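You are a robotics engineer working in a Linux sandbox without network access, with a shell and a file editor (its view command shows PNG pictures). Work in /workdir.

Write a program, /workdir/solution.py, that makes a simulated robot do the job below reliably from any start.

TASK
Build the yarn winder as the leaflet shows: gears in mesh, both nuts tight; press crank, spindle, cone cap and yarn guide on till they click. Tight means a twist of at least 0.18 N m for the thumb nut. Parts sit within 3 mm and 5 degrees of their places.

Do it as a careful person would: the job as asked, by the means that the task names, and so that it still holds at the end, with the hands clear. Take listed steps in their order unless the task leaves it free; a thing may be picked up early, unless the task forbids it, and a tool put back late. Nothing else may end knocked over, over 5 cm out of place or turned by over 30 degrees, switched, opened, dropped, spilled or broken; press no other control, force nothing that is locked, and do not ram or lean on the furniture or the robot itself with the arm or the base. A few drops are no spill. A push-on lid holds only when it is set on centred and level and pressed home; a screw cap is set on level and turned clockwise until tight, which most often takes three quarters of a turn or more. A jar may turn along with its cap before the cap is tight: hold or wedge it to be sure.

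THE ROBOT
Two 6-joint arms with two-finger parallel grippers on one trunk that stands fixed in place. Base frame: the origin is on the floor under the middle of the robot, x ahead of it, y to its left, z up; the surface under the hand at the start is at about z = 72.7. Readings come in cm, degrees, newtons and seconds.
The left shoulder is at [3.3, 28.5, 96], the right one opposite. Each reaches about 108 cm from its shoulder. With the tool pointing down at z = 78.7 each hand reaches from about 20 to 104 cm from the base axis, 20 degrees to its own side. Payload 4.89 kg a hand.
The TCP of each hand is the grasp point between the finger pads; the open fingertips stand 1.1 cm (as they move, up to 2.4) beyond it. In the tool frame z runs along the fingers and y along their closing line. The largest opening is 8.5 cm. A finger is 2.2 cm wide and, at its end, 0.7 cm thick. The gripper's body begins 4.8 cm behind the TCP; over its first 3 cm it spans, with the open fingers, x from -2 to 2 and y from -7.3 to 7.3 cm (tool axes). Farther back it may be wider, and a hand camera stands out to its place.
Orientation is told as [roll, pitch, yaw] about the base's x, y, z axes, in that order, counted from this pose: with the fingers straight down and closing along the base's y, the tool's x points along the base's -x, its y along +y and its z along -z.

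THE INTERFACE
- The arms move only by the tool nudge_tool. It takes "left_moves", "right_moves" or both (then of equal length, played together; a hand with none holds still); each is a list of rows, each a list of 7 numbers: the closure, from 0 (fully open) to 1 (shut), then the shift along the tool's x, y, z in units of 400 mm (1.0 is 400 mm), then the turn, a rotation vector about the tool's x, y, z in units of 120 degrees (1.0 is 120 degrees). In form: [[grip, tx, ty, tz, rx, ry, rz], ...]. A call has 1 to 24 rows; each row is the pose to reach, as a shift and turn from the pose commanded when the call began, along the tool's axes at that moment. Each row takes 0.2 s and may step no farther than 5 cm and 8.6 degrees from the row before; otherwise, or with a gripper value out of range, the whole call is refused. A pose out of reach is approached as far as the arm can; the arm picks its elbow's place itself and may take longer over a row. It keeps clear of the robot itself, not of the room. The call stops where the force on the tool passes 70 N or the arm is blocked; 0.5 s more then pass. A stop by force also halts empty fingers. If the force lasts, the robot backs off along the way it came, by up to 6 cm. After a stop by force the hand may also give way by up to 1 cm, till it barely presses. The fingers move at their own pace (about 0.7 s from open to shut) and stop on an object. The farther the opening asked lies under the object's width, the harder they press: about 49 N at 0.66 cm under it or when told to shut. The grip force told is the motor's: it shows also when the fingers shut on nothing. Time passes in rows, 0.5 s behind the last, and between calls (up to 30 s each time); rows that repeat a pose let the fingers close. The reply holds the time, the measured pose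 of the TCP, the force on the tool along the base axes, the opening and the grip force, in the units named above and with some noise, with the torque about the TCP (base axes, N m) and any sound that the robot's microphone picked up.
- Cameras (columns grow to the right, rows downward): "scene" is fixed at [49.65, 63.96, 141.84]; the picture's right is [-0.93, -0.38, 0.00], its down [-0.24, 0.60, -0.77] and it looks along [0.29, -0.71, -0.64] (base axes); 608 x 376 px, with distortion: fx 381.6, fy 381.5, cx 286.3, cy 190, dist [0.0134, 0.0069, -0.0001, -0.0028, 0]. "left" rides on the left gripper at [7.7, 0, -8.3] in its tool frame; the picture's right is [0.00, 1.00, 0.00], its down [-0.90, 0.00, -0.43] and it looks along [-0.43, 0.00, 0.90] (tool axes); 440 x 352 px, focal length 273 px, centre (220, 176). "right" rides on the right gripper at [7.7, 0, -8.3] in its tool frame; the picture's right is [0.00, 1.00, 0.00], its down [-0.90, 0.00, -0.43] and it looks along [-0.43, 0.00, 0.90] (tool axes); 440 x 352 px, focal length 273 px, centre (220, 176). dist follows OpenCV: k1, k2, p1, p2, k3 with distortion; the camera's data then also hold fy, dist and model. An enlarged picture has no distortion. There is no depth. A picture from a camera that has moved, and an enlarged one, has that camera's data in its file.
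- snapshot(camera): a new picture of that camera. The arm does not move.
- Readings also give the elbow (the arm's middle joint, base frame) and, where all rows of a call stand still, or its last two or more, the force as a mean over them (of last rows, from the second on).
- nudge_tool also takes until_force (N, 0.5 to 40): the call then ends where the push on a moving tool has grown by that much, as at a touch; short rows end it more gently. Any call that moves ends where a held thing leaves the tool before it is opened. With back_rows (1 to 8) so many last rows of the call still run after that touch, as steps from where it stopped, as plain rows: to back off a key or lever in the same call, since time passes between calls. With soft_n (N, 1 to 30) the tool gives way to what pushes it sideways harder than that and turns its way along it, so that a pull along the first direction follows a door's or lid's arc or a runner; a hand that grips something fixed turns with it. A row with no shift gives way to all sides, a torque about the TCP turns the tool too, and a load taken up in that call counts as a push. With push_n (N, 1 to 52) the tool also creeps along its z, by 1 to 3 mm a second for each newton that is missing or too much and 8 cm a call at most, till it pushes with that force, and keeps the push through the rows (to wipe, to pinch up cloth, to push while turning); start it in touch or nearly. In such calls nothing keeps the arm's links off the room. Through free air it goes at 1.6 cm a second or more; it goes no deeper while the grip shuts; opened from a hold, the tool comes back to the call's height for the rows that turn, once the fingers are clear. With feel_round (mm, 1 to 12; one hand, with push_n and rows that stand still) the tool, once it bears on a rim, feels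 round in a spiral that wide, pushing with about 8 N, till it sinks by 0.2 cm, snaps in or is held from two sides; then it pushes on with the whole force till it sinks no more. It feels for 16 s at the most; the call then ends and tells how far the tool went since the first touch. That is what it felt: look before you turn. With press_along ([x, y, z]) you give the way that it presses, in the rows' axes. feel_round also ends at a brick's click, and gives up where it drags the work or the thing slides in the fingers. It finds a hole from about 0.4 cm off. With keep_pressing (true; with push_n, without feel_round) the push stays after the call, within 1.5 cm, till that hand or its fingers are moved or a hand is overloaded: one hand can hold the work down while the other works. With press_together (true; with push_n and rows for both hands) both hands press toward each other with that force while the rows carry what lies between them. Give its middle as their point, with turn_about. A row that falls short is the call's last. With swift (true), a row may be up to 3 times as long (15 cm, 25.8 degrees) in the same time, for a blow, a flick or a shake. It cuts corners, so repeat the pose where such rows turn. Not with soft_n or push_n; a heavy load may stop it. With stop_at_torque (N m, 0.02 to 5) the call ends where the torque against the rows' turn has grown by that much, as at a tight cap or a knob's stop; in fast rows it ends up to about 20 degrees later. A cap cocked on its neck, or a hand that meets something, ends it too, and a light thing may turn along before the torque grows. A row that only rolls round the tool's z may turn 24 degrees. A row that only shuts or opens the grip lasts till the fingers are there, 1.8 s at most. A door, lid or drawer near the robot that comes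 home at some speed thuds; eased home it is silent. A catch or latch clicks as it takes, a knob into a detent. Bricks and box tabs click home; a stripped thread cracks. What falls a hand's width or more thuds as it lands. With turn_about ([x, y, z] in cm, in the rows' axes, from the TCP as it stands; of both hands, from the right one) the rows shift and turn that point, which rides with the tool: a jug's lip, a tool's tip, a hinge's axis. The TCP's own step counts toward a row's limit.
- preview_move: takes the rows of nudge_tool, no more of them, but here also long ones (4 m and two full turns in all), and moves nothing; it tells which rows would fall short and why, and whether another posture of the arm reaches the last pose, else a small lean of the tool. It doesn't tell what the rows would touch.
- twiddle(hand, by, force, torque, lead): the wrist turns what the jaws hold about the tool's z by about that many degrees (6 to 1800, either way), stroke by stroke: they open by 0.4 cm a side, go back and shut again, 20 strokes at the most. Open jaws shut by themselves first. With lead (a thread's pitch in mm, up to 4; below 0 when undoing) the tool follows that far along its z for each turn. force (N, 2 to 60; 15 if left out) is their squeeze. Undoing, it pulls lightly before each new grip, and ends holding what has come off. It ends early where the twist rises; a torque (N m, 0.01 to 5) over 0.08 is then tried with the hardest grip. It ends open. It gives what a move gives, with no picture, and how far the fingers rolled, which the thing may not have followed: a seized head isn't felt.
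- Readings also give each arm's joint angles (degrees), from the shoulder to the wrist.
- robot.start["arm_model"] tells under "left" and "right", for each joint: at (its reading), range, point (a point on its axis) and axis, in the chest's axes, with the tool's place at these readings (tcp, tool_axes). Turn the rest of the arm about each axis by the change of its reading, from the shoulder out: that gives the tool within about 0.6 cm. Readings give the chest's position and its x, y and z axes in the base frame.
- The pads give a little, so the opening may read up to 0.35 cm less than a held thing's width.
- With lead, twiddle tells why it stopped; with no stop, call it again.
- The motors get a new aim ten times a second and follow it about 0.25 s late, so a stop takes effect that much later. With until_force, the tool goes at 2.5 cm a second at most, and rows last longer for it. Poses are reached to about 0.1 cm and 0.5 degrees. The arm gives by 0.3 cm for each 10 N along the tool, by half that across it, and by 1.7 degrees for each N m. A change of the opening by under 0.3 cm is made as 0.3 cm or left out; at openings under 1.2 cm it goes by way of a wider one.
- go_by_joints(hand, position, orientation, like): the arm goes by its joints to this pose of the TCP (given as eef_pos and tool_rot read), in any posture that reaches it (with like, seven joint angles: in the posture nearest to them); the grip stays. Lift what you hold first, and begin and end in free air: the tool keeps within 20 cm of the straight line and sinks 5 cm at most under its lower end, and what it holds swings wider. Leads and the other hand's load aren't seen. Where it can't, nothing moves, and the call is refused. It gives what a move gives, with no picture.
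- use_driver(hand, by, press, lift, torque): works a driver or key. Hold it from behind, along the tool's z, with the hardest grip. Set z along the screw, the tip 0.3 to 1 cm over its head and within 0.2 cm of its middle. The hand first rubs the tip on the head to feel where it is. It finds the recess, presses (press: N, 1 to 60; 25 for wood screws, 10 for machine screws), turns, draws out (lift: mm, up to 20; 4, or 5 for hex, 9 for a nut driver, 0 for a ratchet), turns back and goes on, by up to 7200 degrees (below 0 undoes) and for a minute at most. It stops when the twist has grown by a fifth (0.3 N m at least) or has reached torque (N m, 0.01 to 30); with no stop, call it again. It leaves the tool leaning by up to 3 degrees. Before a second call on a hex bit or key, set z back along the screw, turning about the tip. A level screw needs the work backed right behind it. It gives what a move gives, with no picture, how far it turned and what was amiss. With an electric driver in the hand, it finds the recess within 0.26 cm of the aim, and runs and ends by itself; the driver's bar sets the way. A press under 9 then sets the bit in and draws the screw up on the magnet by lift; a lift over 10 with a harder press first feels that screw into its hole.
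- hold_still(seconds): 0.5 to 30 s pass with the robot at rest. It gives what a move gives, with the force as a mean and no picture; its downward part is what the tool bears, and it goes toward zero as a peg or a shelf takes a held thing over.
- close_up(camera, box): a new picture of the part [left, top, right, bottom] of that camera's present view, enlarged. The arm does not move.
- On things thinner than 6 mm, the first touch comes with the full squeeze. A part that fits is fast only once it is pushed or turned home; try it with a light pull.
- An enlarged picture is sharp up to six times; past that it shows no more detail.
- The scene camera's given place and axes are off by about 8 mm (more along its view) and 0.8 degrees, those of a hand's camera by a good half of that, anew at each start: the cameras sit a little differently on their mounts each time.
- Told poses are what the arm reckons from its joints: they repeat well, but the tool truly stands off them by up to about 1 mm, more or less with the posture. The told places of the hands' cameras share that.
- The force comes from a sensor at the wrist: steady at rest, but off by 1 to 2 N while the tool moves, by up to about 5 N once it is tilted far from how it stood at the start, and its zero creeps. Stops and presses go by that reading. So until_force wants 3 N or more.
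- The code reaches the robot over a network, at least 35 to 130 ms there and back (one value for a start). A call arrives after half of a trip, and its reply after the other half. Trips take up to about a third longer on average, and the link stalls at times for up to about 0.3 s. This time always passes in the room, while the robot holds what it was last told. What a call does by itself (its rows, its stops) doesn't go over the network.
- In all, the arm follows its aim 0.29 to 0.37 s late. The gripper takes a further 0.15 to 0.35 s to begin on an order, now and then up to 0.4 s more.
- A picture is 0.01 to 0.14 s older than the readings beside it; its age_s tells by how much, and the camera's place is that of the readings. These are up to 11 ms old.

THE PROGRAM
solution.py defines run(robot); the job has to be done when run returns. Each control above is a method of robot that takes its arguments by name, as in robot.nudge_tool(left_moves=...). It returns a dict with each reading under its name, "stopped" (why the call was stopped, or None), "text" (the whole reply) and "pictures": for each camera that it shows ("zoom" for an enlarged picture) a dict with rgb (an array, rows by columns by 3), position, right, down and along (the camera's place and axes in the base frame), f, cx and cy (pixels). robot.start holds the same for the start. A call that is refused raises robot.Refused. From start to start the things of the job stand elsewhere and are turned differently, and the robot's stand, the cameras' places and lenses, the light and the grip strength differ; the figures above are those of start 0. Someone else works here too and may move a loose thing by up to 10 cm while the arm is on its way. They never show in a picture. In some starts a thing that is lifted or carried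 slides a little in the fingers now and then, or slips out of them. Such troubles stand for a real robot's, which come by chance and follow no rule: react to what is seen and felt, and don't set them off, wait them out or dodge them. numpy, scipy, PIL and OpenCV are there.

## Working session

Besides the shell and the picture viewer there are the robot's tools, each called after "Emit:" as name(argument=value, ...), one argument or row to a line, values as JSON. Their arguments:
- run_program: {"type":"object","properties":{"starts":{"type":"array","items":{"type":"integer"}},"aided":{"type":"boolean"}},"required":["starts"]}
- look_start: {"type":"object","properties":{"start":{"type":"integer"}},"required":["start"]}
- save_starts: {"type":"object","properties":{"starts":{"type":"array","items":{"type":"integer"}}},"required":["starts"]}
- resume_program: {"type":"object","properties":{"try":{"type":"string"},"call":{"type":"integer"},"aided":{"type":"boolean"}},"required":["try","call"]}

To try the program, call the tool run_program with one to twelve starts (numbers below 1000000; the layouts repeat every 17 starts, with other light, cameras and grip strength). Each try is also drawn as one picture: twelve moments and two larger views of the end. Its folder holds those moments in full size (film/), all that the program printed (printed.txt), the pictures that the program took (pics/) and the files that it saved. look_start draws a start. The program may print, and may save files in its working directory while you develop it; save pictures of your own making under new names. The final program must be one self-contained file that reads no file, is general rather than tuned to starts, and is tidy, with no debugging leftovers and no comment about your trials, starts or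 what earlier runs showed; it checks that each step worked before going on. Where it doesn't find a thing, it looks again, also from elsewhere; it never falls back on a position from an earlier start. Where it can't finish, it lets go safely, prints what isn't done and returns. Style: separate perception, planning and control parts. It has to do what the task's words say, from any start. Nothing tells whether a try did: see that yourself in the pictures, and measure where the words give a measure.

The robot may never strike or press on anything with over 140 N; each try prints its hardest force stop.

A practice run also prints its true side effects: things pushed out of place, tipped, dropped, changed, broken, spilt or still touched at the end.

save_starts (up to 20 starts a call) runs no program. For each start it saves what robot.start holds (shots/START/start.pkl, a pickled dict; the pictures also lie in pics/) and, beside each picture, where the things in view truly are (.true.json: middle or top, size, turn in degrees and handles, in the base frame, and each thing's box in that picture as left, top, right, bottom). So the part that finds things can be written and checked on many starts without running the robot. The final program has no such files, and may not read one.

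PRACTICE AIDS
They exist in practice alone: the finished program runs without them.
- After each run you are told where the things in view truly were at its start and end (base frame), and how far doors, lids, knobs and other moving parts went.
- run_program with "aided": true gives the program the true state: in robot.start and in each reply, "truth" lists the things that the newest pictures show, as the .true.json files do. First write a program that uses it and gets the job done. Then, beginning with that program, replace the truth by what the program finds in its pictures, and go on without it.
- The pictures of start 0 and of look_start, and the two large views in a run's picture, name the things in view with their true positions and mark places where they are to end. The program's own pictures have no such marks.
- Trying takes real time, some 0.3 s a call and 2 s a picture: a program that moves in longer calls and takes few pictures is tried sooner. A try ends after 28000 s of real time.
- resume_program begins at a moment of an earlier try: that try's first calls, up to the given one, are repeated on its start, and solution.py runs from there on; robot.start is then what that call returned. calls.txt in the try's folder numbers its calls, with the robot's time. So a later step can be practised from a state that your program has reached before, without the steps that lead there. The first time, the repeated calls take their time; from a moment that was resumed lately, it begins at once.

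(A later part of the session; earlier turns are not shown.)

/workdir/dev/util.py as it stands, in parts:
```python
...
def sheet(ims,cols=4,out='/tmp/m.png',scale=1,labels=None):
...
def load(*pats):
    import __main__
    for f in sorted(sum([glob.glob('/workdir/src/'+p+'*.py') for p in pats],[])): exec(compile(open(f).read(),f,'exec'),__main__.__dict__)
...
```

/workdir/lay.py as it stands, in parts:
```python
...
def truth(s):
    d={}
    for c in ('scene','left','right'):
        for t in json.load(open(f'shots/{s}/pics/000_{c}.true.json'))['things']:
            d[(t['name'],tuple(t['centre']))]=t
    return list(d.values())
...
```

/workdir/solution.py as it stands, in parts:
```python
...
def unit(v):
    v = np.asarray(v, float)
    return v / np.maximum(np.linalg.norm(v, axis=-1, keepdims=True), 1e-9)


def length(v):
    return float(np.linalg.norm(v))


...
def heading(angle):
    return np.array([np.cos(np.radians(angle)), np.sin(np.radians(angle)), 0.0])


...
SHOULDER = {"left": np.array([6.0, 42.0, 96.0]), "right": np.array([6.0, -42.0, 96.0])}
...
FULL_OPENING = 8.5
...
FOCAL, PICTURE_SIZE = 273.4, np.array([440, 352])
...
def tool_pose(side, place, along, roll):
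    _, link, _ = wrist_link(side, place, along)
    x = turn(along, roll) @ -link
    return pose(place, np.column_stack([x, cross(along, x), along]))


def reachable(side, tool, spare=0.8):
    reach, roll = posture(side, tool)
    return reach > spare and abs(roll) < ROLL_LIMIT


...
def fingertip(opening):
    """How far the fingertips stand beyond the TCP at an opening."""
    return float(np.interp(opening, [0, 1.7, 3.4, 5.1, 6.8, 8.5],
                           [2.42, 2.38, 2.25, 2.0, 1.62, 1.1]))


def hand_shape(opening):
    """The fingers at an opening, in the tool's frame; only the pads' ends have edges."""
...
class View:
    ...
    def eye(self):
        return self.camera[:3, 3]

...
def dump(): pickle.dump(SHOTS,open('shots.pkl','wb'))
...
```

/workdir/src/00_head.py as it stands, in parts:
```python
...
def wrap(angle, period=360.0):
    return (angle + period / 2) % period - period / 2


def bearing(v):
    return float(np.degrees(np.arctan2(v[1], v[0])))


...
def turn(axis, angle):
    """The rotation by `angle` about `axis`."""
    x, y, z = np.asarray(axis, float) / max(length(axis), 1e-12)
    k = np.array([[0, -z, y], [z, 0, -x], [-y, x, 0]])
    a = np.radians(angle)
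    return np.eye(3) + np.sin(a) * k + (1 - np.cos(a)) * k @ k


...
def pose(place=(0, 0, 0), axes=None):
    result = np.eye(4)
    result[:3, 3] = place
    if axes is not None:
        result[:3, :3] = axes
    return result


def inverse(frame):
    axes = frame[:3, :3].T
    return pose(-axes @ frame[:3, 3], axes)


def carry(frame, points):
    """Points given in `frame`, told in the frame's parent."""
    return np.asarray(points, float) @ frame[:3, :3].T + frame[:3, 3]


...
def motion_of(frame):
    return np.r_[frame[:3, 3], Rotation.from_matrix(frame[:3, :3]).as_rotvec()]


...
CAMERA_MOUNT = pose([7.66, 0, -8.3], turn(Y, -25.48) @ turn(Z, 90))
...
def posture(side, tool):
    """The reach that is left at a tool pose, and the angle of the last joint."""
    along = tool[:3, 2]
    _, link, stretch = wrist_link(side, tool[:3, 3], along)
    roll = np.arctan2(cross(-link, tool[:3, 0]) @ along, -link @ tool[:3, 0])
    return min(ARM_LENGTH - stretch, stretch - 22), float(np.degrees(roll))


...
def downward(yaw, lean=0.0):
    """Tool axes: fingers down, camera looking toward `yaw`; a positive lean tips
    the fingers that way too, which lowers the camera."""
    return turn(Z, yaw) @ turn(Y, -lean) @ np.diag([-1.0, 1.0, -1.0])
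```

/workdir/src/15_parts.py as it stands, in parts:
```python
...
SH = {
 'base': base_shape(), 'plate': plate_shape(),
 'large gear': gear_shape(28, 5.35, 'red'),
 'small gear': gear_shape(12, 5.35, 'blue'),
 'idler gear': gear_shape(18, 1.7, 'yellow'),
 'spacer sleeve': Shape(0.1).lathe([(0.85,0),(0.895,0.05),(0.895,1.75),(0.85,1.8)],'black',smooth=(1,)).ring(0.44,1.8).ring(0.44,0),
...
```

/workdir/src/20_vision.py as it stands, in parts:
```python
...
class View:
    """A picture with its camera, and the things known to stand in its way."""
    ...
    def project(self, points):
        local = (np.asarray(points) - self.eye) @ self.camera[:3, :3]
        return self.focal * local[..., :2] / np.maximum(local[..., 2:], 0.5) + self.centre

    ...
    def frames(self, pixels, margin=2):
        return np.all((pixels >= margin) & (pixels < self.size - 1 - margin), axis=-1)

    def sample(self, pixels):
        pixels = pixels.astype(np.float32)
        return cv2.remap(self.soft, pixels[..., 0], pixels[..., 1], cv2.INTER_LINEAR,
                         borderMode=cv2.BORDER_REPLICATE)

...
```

View /tmp/m.png

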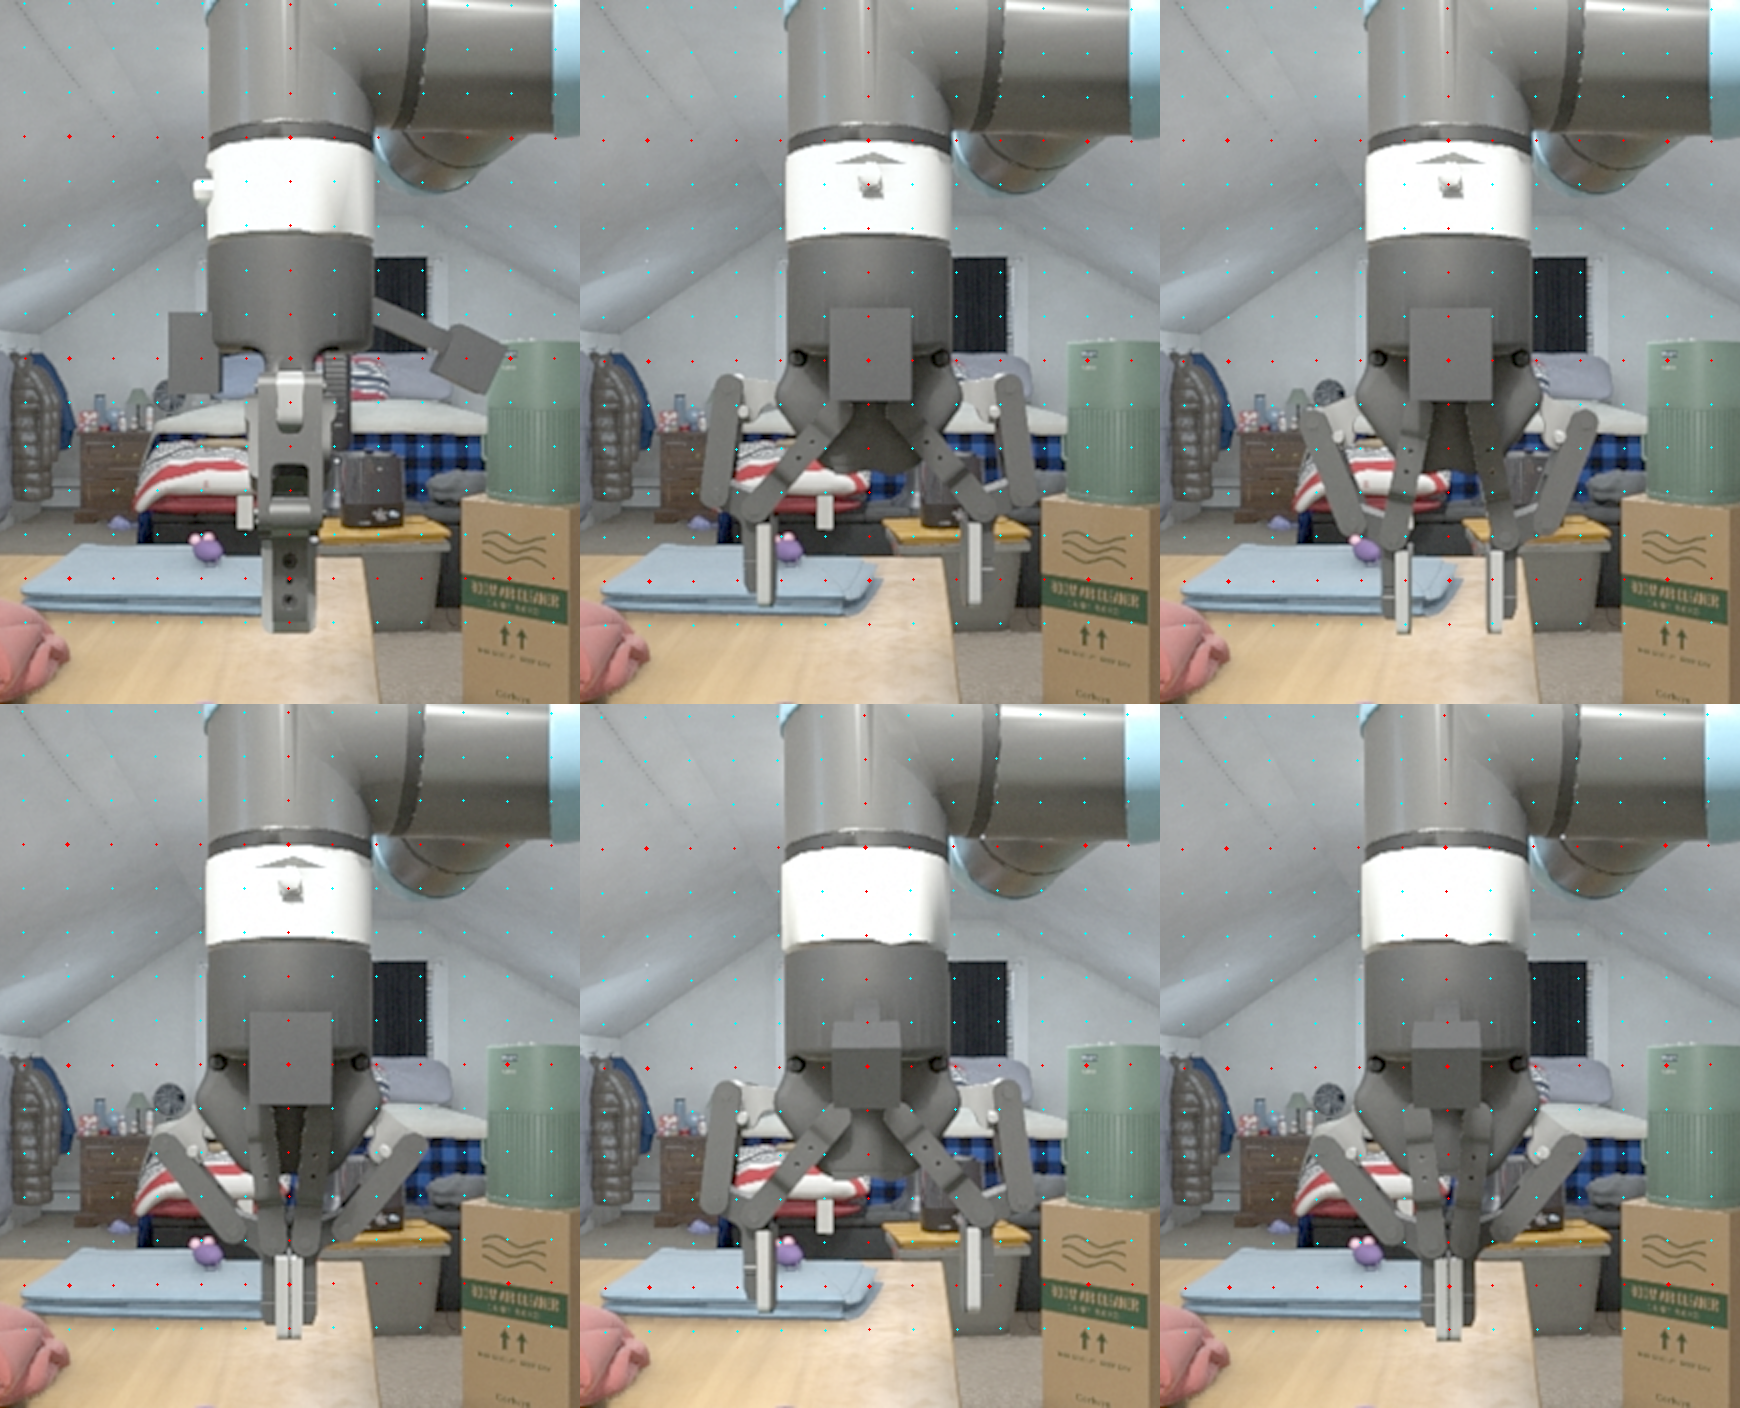

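```bash
cd /workdir && cat > /tmp/a.py <<'E'
exec(open('dev/util.py').read());load('0','1','2')
S=pickle.load(open('runs/006_start7/shots.pkl','rb'))
print(len(S),S[0]['pic'].keys())
for i,s in enumerate(S):
    if i%4 and 'fing' not in s['tag']:continue
    v=View(s['pic']);d=v.told@inverse(CAMERA_MOUNT);m=motion_of(inverse(s['tool'])@d)
    print(i,s['tag'][:10],s['side'][0],s['open'],'yaw',round(bearing(-s['tool'][:3,0])),'world',d[:3,3]-s['tool'][:3,3],'tool',m[:3],np.degrees(m[3:]))
print(S[0]['pic']['position'],S[0]['pic']['right'])
F=[s for s in S if 'fing' in s['tag'] or 'pad' in s['tag']]
sheet([s['pic']['rgb'] for s in F][:12],4,scale=.8)
E
python /tmp/a.py; python - <<'E'
import pickle
s=pickle.load(open('/workdir/shots/3/start.pkl','rb'))
print(s.keys());print(s['text'][:1500]);print(s['arm_model']['left'])
E
```

```text
128 dict_keys(['position', 'right', 'down', 'along', 'f', 'cx', 'cy', 'age_s', 'rgb'])
0 idler gear l 8.53 yaw 0 world [ 0.05  -0.124  0.032] tool [-0.049 -0.124 -0.033] [ 0.111 -0.091  0.017]
4 idler gear l 8.53 yaw 0 world [ 0.029 -0.151  0.082] tool [-0.061 -0.151 -0.062] [ 0.052 -0.058 -0.059]
8 spacer sle l 8.53 yaw 0 world [ 0.085 -0.074 -0.016] tool [-0.085 -0.074  0.016] [ 0.11  -0.004 -0.009]
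12 spacer sle l 8.53 yaw -60 world [-0.011 -0.063  0.023] tool [-0.054 -0.041 -0.   ] [-0.028 -0.089 -0.028]
16 crank l 8.53 yaw 90 world [ 0.076  0.037 -0.051] tool [-0.037 -0.076  0.051] [ 0.013  0.06  -0.051]
20 crank l 8.53 yaw 60 world [ 0.102  0.026 -0.016] tool [-0.06  -0.075  0.046] [ 0.099  0.042 -0.023]
24 small gear l 8.53 yaw 0 world [ 0.062 -0.056  0.01 ] tool [-0.06  -0.056  0.017] [ 0.122 -0.026  0.016]
28 large gear l 8.53 yaw 0 world [ 0.057 -0.094 -0.03 ] tool [-0.057 -0.094  0.03 ] [ 0.125  0.027 -0.001]
32 large gear l 8.53 yaw -60 world [-0.018 -0.09   0.072] tool [-0.093 -0.061 -0.036] [ 0.019 -0.128 -0.052]
36 base l 8.53 yaw 90 world [ 0.066  0.036 -0.025] tool [-0.036 -0.066  0.024] [ 0.101  0.086 -0.038]
40 base l 8.53 yaw 60 world [0.097 0.02  0.036] tool [-0.075 -0.075 -0.005] [ 0.117  0.104 -0.045]
44 base l 8.53 yaw -90 world [-0.064 -0.068 -0.008] tool [-0.068 -0.064  0.009] [-0.052 -0.08  -0.106]
48 base l 8.53 yaw 0 world [ 0.082 -0.055  0.004] tool [-0.082 -0.055 -0.005] [ 0.111 -0.079 -0.055]
52 base l 8.53 yaw 0 world [ 0.059 -0.084  0.037] tool [-0.069 -0.084 -0.008] [ 0.109 -0.02  -0.015]
56 base l 8.53 yaw 90 world [0.08  0.052 0.002] tool [-0.051 -0.08  -0.002] [ 0.024  0.058 -0.035]
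60 plate l 8.53 yaw 0 world [ 0.07  -0.083 -0.018] tool [-0.07  -0.083  0.017] [ 0.106 -0.091 -0.087]
64 plate l 8.53 yaw -60 world [-0.026 -0.092  0.039] tool [-0.076 -0.069 -0.007] [-0.049 -0.112 -0.079]
68 plate l 8.53 yaw -60 world [ 0.006 -0.081  0.02 ] tool [-0.074 -0.035  0.013] [-0.002 -0.08  -0.095]
69 finger l 8.53 yaw 0 world [ 0.046 -0.058 -0.022] tool [-0.046 -0.058  0.022] [ 0.106 -0.106  0.015]
70 finger l 8.53 yaw 0 world [ 0.046 -0.058 -0.022] tool [-0.046 -0.058  0.022] [ 0.106 -0.106  0.015]
71 finger l 8.53 yaw 0 world [ 0.047 -0.059 -0.022] tool [-0.047 -0.059  0.022] [ 0.105 -0.111  0.02 ]
72 finger l 6.84 yaw 0 world [ 0.047 -0.06  -0.032] tool [-0.047 -0.06   0.032] [ 0.111 -0.009  0.018]
73 finger l 6.84 yaw 0 world [ 0.046 -0.06  -0.032] tool [-0.046 -0.06   0.033] [ 0.111 -0.006  0.018]
74 finger l 6.84 yaw 0 world [ 0.047 -0.06  -0.032] tool [-0.047 -0.06   0.032] [ 0.111 -0.011  0.018]
75 finger l 5.13 yaw 0 world [ 0.047 -0.06  -0.032] tool [-0.047 -0.06   0.032] [ 0.111 -0.011  0.018]
76 finger l 5.13 yaw 0 world [ 0.047 -0.06  -0.032] tool [-0.047 -0.06   0.032] [ 0.111 -0.011  0.018]
77 finger l 5.13 yaw 0 world [ 0.046 -0.06  -0.032] tool [-0.046 -0.06   0.033] [ 0.111 -0.006  0.018]
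78 finger l 3.45 yaw 0 world [ 0.047 -0.06  -0.032] tool [-0.047 -0.06   0.032] [ 0.111 -0.011  0.018]
79 finger l 3.45 yaw 0 world [ 0.047 -0.06  -0.032] tool [-0.047 -0.06   0.032] [ 0.111 -0.011  0.018]
80 finger l 3.45 yaw 0 world [ 0.046 -0.06  -0.032] tool [-0.046 -0.06   0.033] [ 0.111 -0.006  0.018]
81 finger l 2.52 yaw 0 world [ 0.047 -0.06  -0.032] tool [-0.047 -0.06   0.032] [ 0.111 -0.011  0.018]
82 finger l 2.52 yaw 0 world [ 0.046 -0.06  -0.032] tool [-0.046 -0.06   0.033] [ 0.111 -0.006  0.018]
83 finger l 2.52 yaw 0 world [ 0.047 -0.06  -0.032] tool [-0.047 -0.06   0.032] [ 0.111 -0.011  0.018]
84 finger l 1.71 yaw 0 world [ 0.047 -0.06  -0.032] tool [-0.047 -0.06   0.032] [ 0.111 -0.011  0.018]
85 finger l 1.71 yaw 0 world [ 0.046 -0.06  -0.032] tool [-0.046 -0.06   0.033] [ 0.111 -0.006  0.018]
86 finger l 1.71 yaw 0 world [ 0.047 -0.06  -0.032] tool [-0.047 -0.06   0.032] [ 0.111 -0.011  0.018]
87 finger l 0.87 yaw 0 world [ 0.046 -0.06  -0.032] tool [-0.046 -0.06   0.033] [ 0.111 -0.006  0.018]
88 finger l 0.87 yaw 0 world [ 0.047 -0.06  -0.032] tool [-0.047 -0.06   0.032] [ 0.111 -0.011  0.018]
89 finger l 0.87 yaw 0 world [ 0.047 -0.06  -0.032] tool [-0.047 -0.06   0.032] [ 0.111 -0.011  0.018]
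90 finger l 0.0 yaw 0 world [ 0.047 -0.06  -0.032] tool [-0.047 -0.06   0.032] [ 0.111 -0.011  0.018]
91 finger l 0.0 yaw 0 world [ 0.047 -0.06  -0.032] tool [-0.047 -0.06   0.032] [ 0.111 -0.009  0.018]
92 finger l 0.0 yaw 0 world [ 0.047 -0.06  -0.032] tool [-0.047 -0.06   0.032] [ 0.111 -0.011  0.018]
96 thumb nut r 8.53 yaw -90 world [-0.008  0.024  0.054] tool [ 0.024 -0.008 -0.054] [-0.079 -0.078 -0.097]
100 cone spind r 8.53 yaw 0 world [-0.049 -0.037  0.05 ] tool [ 0.049 -0.037 -0.05 ] [ 0.042 -0.073 -0.022]
104 cone spind r 8.53 yaw 0 world [-0.058  0.011  0.005] tool [ 0.05   0.011 -0.029] [ 0.031 -0.065 -0.051]
108 cone cap r 8.53 yaw 0 world [-0.029 -0.027  0.009] tool [ 0.029 -0.027 -0.009] [ 0.15  -0.016 -0.036]
112 cone cap r 8.53 yaw -60 world [-0.022  0.02   0.109] tool [-0.02  -0.01  -0.111] [-0.019 -0.096 -0.065]
116 yarn cone r 8.53 yaw 90 world [ 0.026 -0.035  0.026] tool [ 0.035 -0.026 -0.026] [ 0.111  0.107 -0.009]
120 yarn cone r 8.53 yaw 60 world [ 0.009 -0.066  0.006] tool [ 0.045 -0.041 -0.028] [ 0.062  0.077 -0.007]
124 yarn guide r 8.53 yaw -90 world [-0.003  0.016  0.053] tool [ 0.016 -0.004 -0.053] [-0.057 -0.095 -0.087]
[72.35 22.34 97.86] [ 0.  1. -0.]
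dict_keys(['stopped', 'text', 'time_s', 'left_eef_pos', 'left_tool_rot', 'left_wrist_force', 'left_moment', 'left_opening', 'left_grasp_force', 'left_joint angles', 'left_elbow', 'right_eef_pos', 'right_tool_rot', 'right_wrist_force', 'right_moment', 'right_opening', 'right_grasp_force', 'right_joint angles', 'right_elbow', 'chest position', 'chest axes', 'pictures', 'arm_model'])
time_s: 0.0
left_eef_pos: [56.72, 52.75, 108.85]
left_tool_rot: [-0.2, 0.2, 0.2]
left_wrist_force: [0.0, 0.0, 0.0]
left_moment: [0.0, 0.0, 0.0]
left_opening: 8.52
left_grasp_force: 0.1
left_joint angles: [-27.0, 1.9, 0.0, 96.0, 97.6, 89.9, -26.8]
left_elbow: [7.5, 42.0, 138.51]
right_eef_pos: [55.94, -3.4, 104.13]
right_tool_rot: [0.0, 0.0, 0.0]
right_wrist_force: [0.0, 0.0, 0.0]
right_moment: [0.0, 0.0, 0.0]
right_opening: 8.52
right_grasp_force: 0.1
right_joint angles: [25.4, 18.3, 0.0, 83.6, 101.9, 90.0, 25.4]
right_elbow: [17.69, -35.61, 136.39]
chest position: [0.0, -0.01, 96.01]
chest axes: [[1.0, 0.0, 0.0], [0.0, 1.0, 0.0], [0.0, 0.0, 1.0]]
{'at': [-26.96, 1.86, 0.0, 96.02, 97.58, 89.94, -26.78], 'range': [[-170.0, 170.0], [-95.0, 112.0], [0.0, 0.0], [2.0, 164.0], [-66.0, 273.0], [-170.0, 170.0], [-175.0, 175.0]], 'point': [[6.0, 42.0, 0.0], [12.26, 29.7, 0.0], [12.26, 29.7, 0.0], [7.55, 42.0, 42.48], [42.16, 59.61, 37.1], [47.92, 48.29, 37.1], [56.79, 52.79, 27.05]], 'axis': [[0.0, 0.0, -1.0], [-0.4534, 0.8913, 0.0], [0.0, 0.0, 0.0], [-0.4534, 0.8913, 0.0], [0.4534, -0.8913, 0.0], [0.8913, 0.4534, -0.0053], [0.0043, 0.0033, 1.0]], 'slides': [False, False, False, False, False, False, False], 'tcp': [56.73, 52.74, 12.84], 'tool_axes': [[-1.0, -0.0031, 0.0043], [-0.0031, 1.0, -0.0033], [-0.0043, -0.0033, -1.0]]}
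```

View /tmp/m.png

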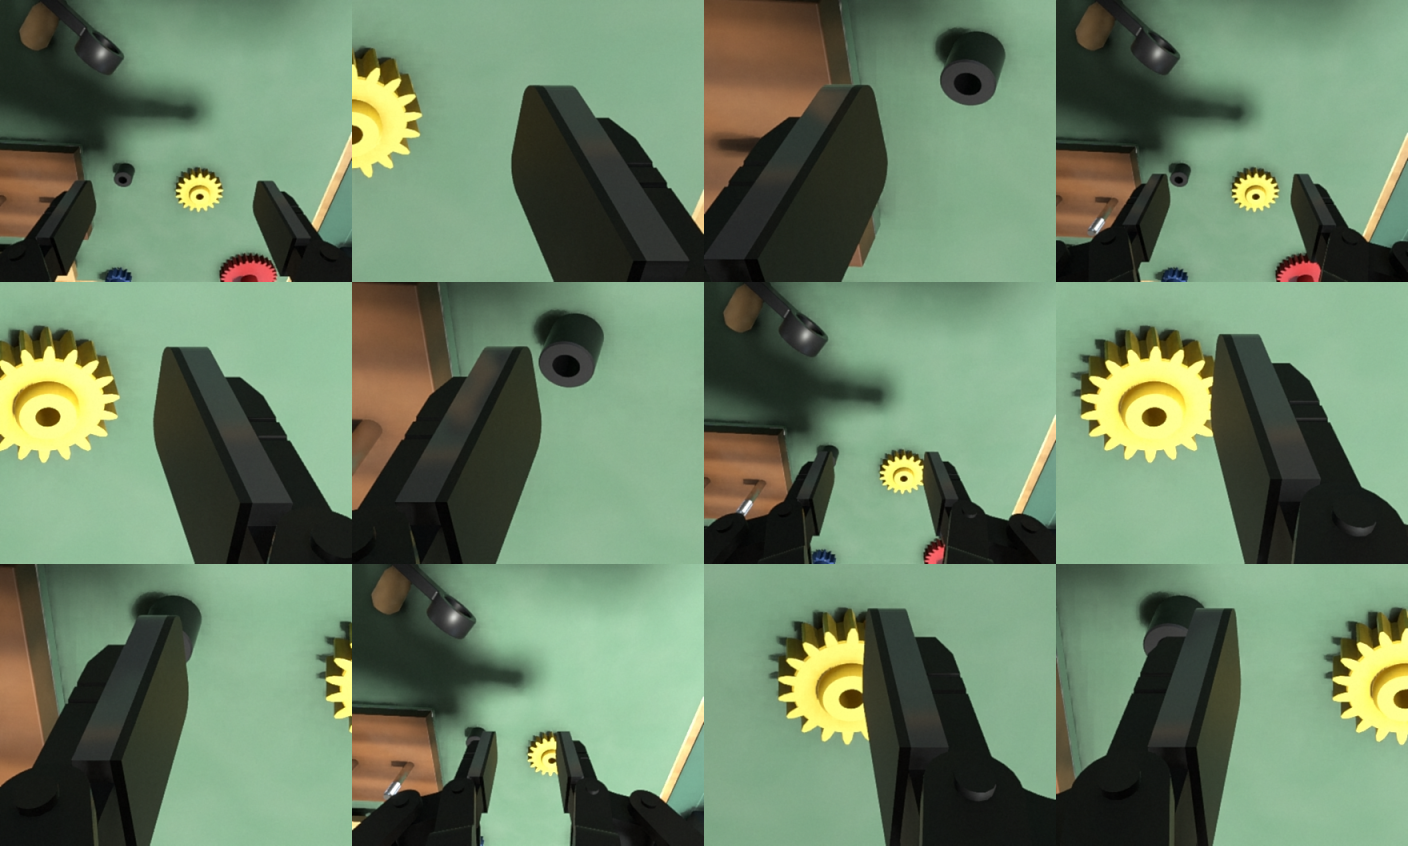

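```bash
cd /workdir && df -h . | tail -1; cat > /tmp/a.py <<'E'
exec(open('dev/util.py').read());load('0','1','2')
from lay import truth
N={}
for s in range(17):
    T=truth(s)
    b=[t for t in T if t['name']=='bridge plate'][0]
    B=pose([*b['centre'][:2],b['foot_top_z'][0]-1.2],turn(Z,b['yaw']))@pose([0,-11.5,0])
    for t in T:
        if 'size' in t:N.setdefault(t['name'],[]).append((s,carry(inverse(B),t['centre']).round(1).tolist(),t['size'],round(wrap(t['yaw']-b['yaw'])),t['tilt']))
    print(s,B[:3,3].round(1),b['yaw'],[(sd[0],[round(posture(sd,pose(carry(B,[x,0,z]),downward(0)))[0]) for x,z in((-11.5,10),(3.61,21),(3.61,26),(7.8,10),(11.8,12))]) for sd in('left','right')])
for n,v in N.items():
    if n in SH or n=='bridge plate':continue
    print(n,len(v),v[0][2],[(x[0],*x[1],x[3]) for x in v][:17 if 'leaf' in n or 'instr' in n else 5])
E
python /tmp/a.py
```

```text
/dev/vda        252G  1.6G   80G   2% /
0 [76.  -6.8 73.6] -94.0 [('l', [12, 2, 1, 2, 0]), ('r', [7, 12, 11, 17, 18])]
1 [77.6 11.1 74.5] -84.0 [('l', [19, 9, 7, 10, 7]), ('r', [-4, 2, 0, 6, 8])]
2 [ 81.4 -30.   74.6] -104.0 [('l', [-7, -17, -18, -17, -19]), ('r', [10, 14, 12, 18, 19])]
3 [78.8 23.3 74.8] -80.0 [('l', [20, 12, 10, 13, 10]), ('r', [-13, -7, -8, -2, -1])]
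4 [81.2 -7.  73.5] -97.0 [('l', [7, -2, -3, -2, -4]), ('r', [2, 8, 6, 13, 14])]
5 [71.   4.2 74.3] -92.0 [('l', [21, 12, 10, 13, 10]), ('r', [4, 11, 9, 16, 18])]
6 [78.7 -8.1 73.7] -100.0 [('l', [8, 0, -2, 0, -2]), ('r', [5, 11, 9, 16, 17])]
7 [71.7 -3.2 73. ] -93.0 [('l', [18, 8, 6, 8, 5]), ('r', [9, 15, 13, 20, 21])]
8 [75.6 -8.5 73.1] -93.0 [('l', [12, 2, 0, 1, -1]), ('r', [9, 14, 12, 18, 19])]
9 [86.3 -4.4 74. ] -94.0 [('l', [3, -5, -6, -5, -7]), ('r', [-3, 2, 1, 7, 8])]
10 [ 69.5 -14.6  74.2] -95.0 [('l', [13, 2, 0, 2, -1]), ('r', [16, 21, 19, 26, 27])]
11 [69.5 -1.  73. ] -88.0 [('l', [21, 10, 9, 10, 7]), ('r', [10, 15, 13, 20, 21])]
12 [79.4  4.  73.4] -95.0 [('l', [13, 5, 4, 6, 4]), ('r', [-2, 5, 3, 10, 11])]
13 [77.9 -7.6 74.6] -99.0 [('l', [9, 0, -1, 1, -2]), ('r', [5, 11, 9, 16, 18])]
14 [78.7 -3.4 73.3] -94.0 [('l', [11, 2, 0, 2, 0]), ('r', [3, 9, 7, 13, 15])]
15 [76.1 12.6 73.9] -76.0 [('l', [22, 11, 9, 11, 8]), ('r', [-2, 2, 0, 6, 7])]
16 [82.7 -8.5 73.7] -89.0 [('l', [6, -4, -6, -5, -7]), ('r', [3, 7, 5, 11, 12])]
pate can 13 [5.3, 5.2, 3.0] [(0, -46.5, -13.8, 0.8, 0), (1, -46.5, -13.8, 0.8, 0), (3, -46.3, -14.3, 0.8, 0), (4, -46.4, -13.9, 0.8, 0), (6, -46.5, -13.8, 0.8, 0)]
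winder base 12 [27.6, 11.0, 6.6] [(0, 0.0, -0.0, 3.3, 0), (1, 0.0, 0.0, 3.3, 0), (4, -0.0, 0.0, 3.3, 0), (5, 0.0, -0.0, 3.3, 0), (6, -0.0, 0.0, 3.3, 0)]
green project board 9 [80.0, 37.0, 2.5] [(0, 0.0, -1.5, 0.4, 0), (4, 0.1, -1.5, 0.3, 0), (6, -0.0, -1.5, 0.4, 0), (7, -0.0, -1.5, 0.4, 0), (8, -0.0, -1.5, 0.4, 0)]
toy fish 5 [7.4, 3.4, 2.2] [(1, -46.5, -3.6, 0.4, 85), (3, -46.4, -4.1, 0.4, 85), (5, -46.5, -3.8, 0.4, 85), (11, -46.7, -3.5, 0.4, 85), (15, -46.5, -3.8, 0.4, 85)]
catnip tin 1 [4.8, 4.7, 3.6] [(3, -55.3, -14.3, 1.1, 0)]
address label 3 [7.6, 11.4, 0.0] [(5, -51.0, 10.4, 6.8, 0), (11, -51.1, 10.9, 6.8, 0), (15, -51.1, 10.4, 6.8, 0)]
yarn winder leaflet 1 [42.0, 19.3, 26.5] [(10, 10.0, 29.9, 12.4, 2)]
```

```bash
cd /workdir && cat > src/30_find.py <<'E'
# ---------------------------------------------------------------------------
# Perception: colours and search
# ---------------------------------------------------------------------------

def hsv_of(rgb):
    """Hue in degrees, saturation and value from 0 to 1."""
    return cv2.split(cv2.cvtColor(rgb.astype(np.float32) / 255, cv2.COLOR_RGB2HSV))


def is_green(rgb):
    hue, saturation, value = hsv_of(rgb)
    return (np.abs(hue - 140) < 50) & (saturation > 0.08) & (value > 0.06)


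def guess_winder(views):
    """Roughly where the base stands: the bare green board with a base-sized gap in its middle."""
    xs, ys = np.arange(20, 140, 0.5), np.arange(-100, 100, 0.5)
    grid = np.dstack([*np.meshgrid(xs, ys), np.full((len(ys), len(xs)), TABLE_HEIGHT + 1)])
    green = np.zeros(grid.shape[:2], np.float32)
    for view in views:
        pixels = view.project(grid)
        shows = view.frames(pixels)
        green[shows & (green == 0)] = -1
        green[shows & is_green(view.sample(pixels))] = 1
    span = np.arange(-50, 50.1, 0.5)
    patch = np.dstack(np.meshgrid(span, span))
    guesses = []
    for yaw in range(-140, -39, 2):
        x, y = np.moveaxis(patch @ turn(Z, yaw)[:2, :2], -1, 0)
        outside = np.maximum(np.abs(x) - BOARD_HALF[0], np.abs(y - BOARD_MIDDLE[1]) - BOARD_HALF[1])
        from_base = np.maximum(np.abs(x) - 13.8, np.abs(y) - 5.5)
        pattern = np.select([from_base < 0, from_base < 3, outside < 0, outside < 3], [-4, 3, 1, -1])
        score = cv2.filter2D(green, -1, pattern.astype(np.float32), borderType=cv2.BORDER_CONSTANT)
        place = grid[np.unravel_index(np.argmax(score), score.shape)]
        guesses.append((score.max() / np.abs(pattern).sum(), pose(place, turn(Z, yaw))))
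    return max(guesses, key=lambda guess: guess[0])


E
cat > /tmp/a.py <<'E'
exec(open('dev/util.py').read());load('0','1','2','3')
from lay import truth
TABLE_HEIGHT=72.7;BOARD_HALF=(39,17.5);BOARD_MIDDLE=(0,-1.5)
for s in range(17):
    T=truth(s)
    b=[t for t in T if t['name']=='bridge plate'][0]
    B=pose([*b['centre'][:2],b['foot_top_z'][0]-1.2],turn(Z,b['yaw']))@pose([0,-11.5,0])
    st=pickle.load(open(f'shots/{s}/start.pkl','rb'))
    out=[]
    for cams in (('left','right','scene'),('left','right'),('scene',)):
        t=time.time();q,F=guess_winder([View(st['pictures'][c]) for c in cams]);m=motion_of(inverse(B)@F)
        out.append((round(float(q),2),m[:2].round(1).tolist(),round(np.degrees(m[5]))))
    col=[]
    for c in('left','right'):
        im=st['pictures'][c]['rgb'];m=np.median(im[is_green(im)],axis=0);col.append((m/m[1]).round(2).tolist()[::2]+[int(m[1])])
    print(s,out,round(time.time()-t,1),col)
E
python /tmp/a.py
```

```text
0 [(0.75, [0.1, 1.0], 0), (0.75, [0.2, -0.0], 0), (0.6, [-1.4, 1.4], 0)] 0.3 [[0.78, 0.83, 147], [0.81, 0.78, 114]]
1 [(0.73, [0.7, 1.4], 2), (0.65, [0.7, 1.4], 2), (0.72, [0.2, 0.9], 0)] 0.3 [[0.77, 0.88, 172], [0.75, 0.83, 153]]
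2 [(0.77, [-0.4, 1.5], 0), (0.66, [-0.4, 1.5], 0), (0.65, [-0.3, 1.0], 0)] 0.3 [[0.84, 0.78, 185], [0.81, 0.77, 144]]
3 [(0.69, [0.9, 0.6], 0), (0.71, [1.1, 1.6], 0), (0.61, [-0.8, -0.6], 0)] 0.3 [[0.8, 0.85, 184], [0.76, 0.87, 178]]
4 [(0.78, [0.5, 0.4], -1), (0.7, [0.1, -0.7], 1), (0.66, [0.9, 0.9], 1)] 0.4 [[0.85, 0.85, 181], [0.79, 0.85, 175]]
5 [(0.65, [1.1, 1.5], -2), (0.7, [0.7, 1.0], 0), (0.56, [1.5, 4.5], 0)] 0.4 [[0.82, 0.85, 171], [0.74, 0.85, 162]]
6 [(0.68, [-0.2, 0.8], 0), (0.66, [-0.2, 0.3], 0), (0.61, [0.2, 0.9], 0)] 0.3 [[0.76, 0.88, 151], [0.78, 0.83, 148]]
7 [(0.73, [-0.2, 0.3], 1), (0.72, [0.3, 0.3], 1), (0.61, [-1.2, 0.7], -1)] 0.3 [[0.78, 0.83, 211], [0.81, 0.83, 166]]
8 [(0.73, [0.5, 0.4], 1), (0.74, [0.5, 0.4], -1), (0.53, [0.0, -0.1], 1)] 0.3 [[0.81, 0.83, 182], [0.73, 0.82, 142]]
9 [(0.72, [0.1, 0.7], -2), (0.68, [0.1, 0.7], -2), (0.6, [-0.4, 0.1], -2)] 0.4 [[0.76, 0.84, 161], [0.83, 0.78, 153]]
10 [(0.77, [-0.2, 0.9], -1), (0.68, [0.4, 0.5], 1), (0.75, [-1.2, 0.9], -1)] 0.3 [[0.79, 0.88, 177], [0.77, 0.83, 145]]
11 [(0.73, [0.0, 1.0], -2), (0.72, [0.0, 0.5], -2), (0.4, [1.1, 1.5], -2)] 0.4 [[0.77, 0.83, 141], [0.76, 0.81, 162]]
12 [(0.72, [-0.0, 0.6], -1), (0.71, [-0.0, 0.6], -1), (0.55, [-0.5, -0.5], 1)] 0.4 [[0.78, 0.88, 204], [0.82, 0.83, 166]]
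13 [(0.77, [0.7, 1.2], -1), (0.7, [0.3, 0.6], -1), (0.72, [0.7, 1.2], -1)] 0.4 [[0.83, 0.84, 174], [0.85, 0.8, 159]]
14 [(0.8, [1.1, -0.2], 0), (0.74, [1.1, -0.2], 0), (0.7, [1.1, -0.2], 0)] 0.3 [[0.78, 0.86, 193], [0.83, 0.82, 134]]
15 [(0.77, [0.7, 0.2], 0), (0.69, [0.8, 0.7], 0), (0.74, [0.4, -0.8], 0)] 0.3 [[0.82, 0.86, 173], [0.78, 0.83, 147]]
16 [(0.72, [0.5, 0.8], 1), (0.66, [0.5, 0.8], 1), (0.73, [2.0, 0.8], -1)] 0.3 [[0.81, 0.84, 175], [0.77, 0.84, 171]]
```

```bash
cd /workdir && cat > src/50_arm.py <<'E'
# ---------------------------------------------------------------------------
# Control: one arm
# ---------------------------------------------------------------------------

class Arm:
    """An arm with its gripper, its camera and its latest readings."""

    def __init__(self, robot, side):
        self.robot, self.side = robot, side
        self.correction = np.eye(4)
        self.sounds = ""
        self.read(robot.start)
        self.asked = self.opening

    def read(self, reply):
        angles = reply[self.side + "_tool_rot"]
        self.tool = pose(reply[self.side + "_eef_pos"],
                         Rotation.from_euler("xyz", angles, degrees=True).as_matrix() @ downward(0))
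        self.force = np.array(reply[self.side + "_wrist_force"], float)
        self.moment = np.array(reply[self.side + "_moment"], float)
        self.opening = reply[self.side + "_opening"]
        self.squeeze = reply[self.side + "_grasp_force"]
        self.stopped = reply.get("stopped")
        self.sounds += str(reply.get("heard") or "")
        return reply

    def play(self, poses, openings=None, **options):
        """Runs through tool poses, a row each; tells why it was stopped, if it was."""
        openings = [self.asked] * len(poses) if openings is None else openings
        for first in range(0, len(poses), 24):
            rows, back = [], inverse(self.tool)
            for tool, opening in zip(poses[first:first + 24], openings[first:]):
                motion = motion_of(back @ tool)
                rows.append(np.r_[np.clip(1 - opening / FULL_OPENING, 0, 1), motion[:3] / 40,
                                  np.degrees(motion[3:]) / 120].tolist())
                self.asked = opening
            self.read(self.robot.nudge_tool(**{self.side + "_moves": rows}, **options))
            if self.stopped:
                break
        return self.stopped

    def set_jaws(self, opening):
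        self.play([self.tool], [opening])

    def view_of(self, picture):
        return View(picture, self.correction, [(hand_shape(self.opening), self.tool)])

    def snapshot(self):
        return self.view_of(self.read(self.robot.snapshot(camera=self.side))["pictures"][self.side])

    def close_up(self, point, span):
        """An enlarged picture, `span` cm wide, round a point."""
        local = carry(inverse(self.tool @ CAMERA_MOUNT @ self.correction), point)
        scale = FOCAL / max(local[2], 1)
        half = PICTURE_SIZE / 2 * np.clip(span * scale / PICTURE_SIZE[0], 0.168, 0.995)
        middle = np.clip(local[:2] * scale + PICTURE_SIZE / 2, half, PICTURE_SIZE - half)
        box = np.r_[middle - half, middle + half].tolist()
        reply = self.read(self.robot.close_up(camera=self.side, box=box))
        return self.view_of(reply["pictures"]["zoom"])


E
cat > dev/data1.py <<'E'
import pickle,time
TABLE_HEIGHT=72.7;BOARD_HALF=(39,17.5);BOARD_MIDDLE=(0,-1.5)
LOG=[]
class Rec:
    def __init__(s,r):s.r=r;s.start=r.start;s.tag=''
    def __getattr__(s,n):
        def f(**k):
            r=getattr(s.r,n)(**k)
            if r.get('pictures'):
                q={a:b for a,b in r.items() if a not in('pictures','text')};p=dict(list(r['pictures'].values())[0]);p['png']=cv2.imencode('.png',p.pop('rgb'))[1]
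                LOG.append(dict(tag=s.tag,call=n,args=k,reply=q,pic=p))
            return r
        return f
def route(side,A,T,step=4.5):
    r0,r1=posture(side,A)[1],posture(side,T)[1]
    n=max(1,int(np.ceil(length(T[:3,3]-A[:3,3])/step)))
    while True:
        P=[tool_pose(side,A[:3,3]+(T[:3,3]-A[:3,3])*t,unit(A[:3,2]*(1-t)+T[:3,2]*t),r0+(r1-r0)*t) for t in np.linspace(0,1,n+1)]
        if max(np.degrees(length(motion_of(inverse(a)@b)[3:])) for a,b in zip(P,P[1:]))<7.6:return P[1:]
        n+=1
def lookout(side,P,d,rel=0,ang=14):
    out=bearing(P-SHOULDER[side])
    for extra,lean in sorted(itertools.product((0,6,12,20,30,40),(0,10,20,30,40)),key=lambda c:c[0]/8+c[1]/10):
        R=turn(heading(out-90),lean)@downward(rel if rel==0 else out+rel)
        T=pose(P-(d+extra)*(R@turn(Y,-ang)@Z)-R@CAMERA_MOUNT[:3,3],R)
        if reachable(side,T):return T
def run(robot):
  robot=Rec(robot);t0=time.time()
  try:
    q,B=guess_winder([View(robot.start['pictures'][c]) for c in('left','right')])
    A={s:Arm(robot,s) for s in SHOULDER}
    def go(a,T):
        r=a.play(route(a.side,a.tool,T)+[T])
        if r:print('stopped',r)
    for side,other,sg in(('left','right',-1),('right','left',1)):
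        go(A[other],pose([42,sg*52,103],downward(0)));a=A[side]
        for rel,d in((0,26),(95,28),(-95,28),(0,38)):
            T=lookout(side,carry(B,[0,0,3]),d,rel,20 if rel else 14)
            if T is None:print('no lookout',side,rel);continue
            go(a,T);robot.tag='base';a.close_up(carry(B,[0,0,3]),38)
            for x in(-7,7):robot.tag='half';a.close_up(carry(B,[x,0,3]),21)
            robot.tag='plate';a.close_up(carry(B,[0,11.5,2]),31)
        pts=[(sg*33,-11),(sg*33,11)]+([(0,11),(0,-11)] if B[1,3]*sg<0 else [])
        for p in pts:
            T=lookout(side,carry(B,[*p,0]),40)
            if T is None:print('no lookout',side,p);continue
            go(a,T);robot.tag='survey';a.snapshot();robot.tag='tile'
            for j in range(3):
                for i in range(4):robot.close_up(camera=side,box=[110*i,88*j,110*i+110,88*j+88])
        go(a,lookout(side,carry(B,[sg*24,-10,0]),22))
        for op in(8.5,2.2):
            a.set_jaws(op);robot.tag='pad'
            for s in(-1,1):a.close_up(carry(a.tool,[0.4,s*(op/2+.4),fingertip(op)-1.2]),6)
    print(time.time()-t0,LOG[-1]['reply']['time_s'])
  finally:
    pickle.dump((B,LOG),open('log.pkl','wb'))
E
cat src/*.py dev/data1.py > solution.py
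```

```text
(no output)
```

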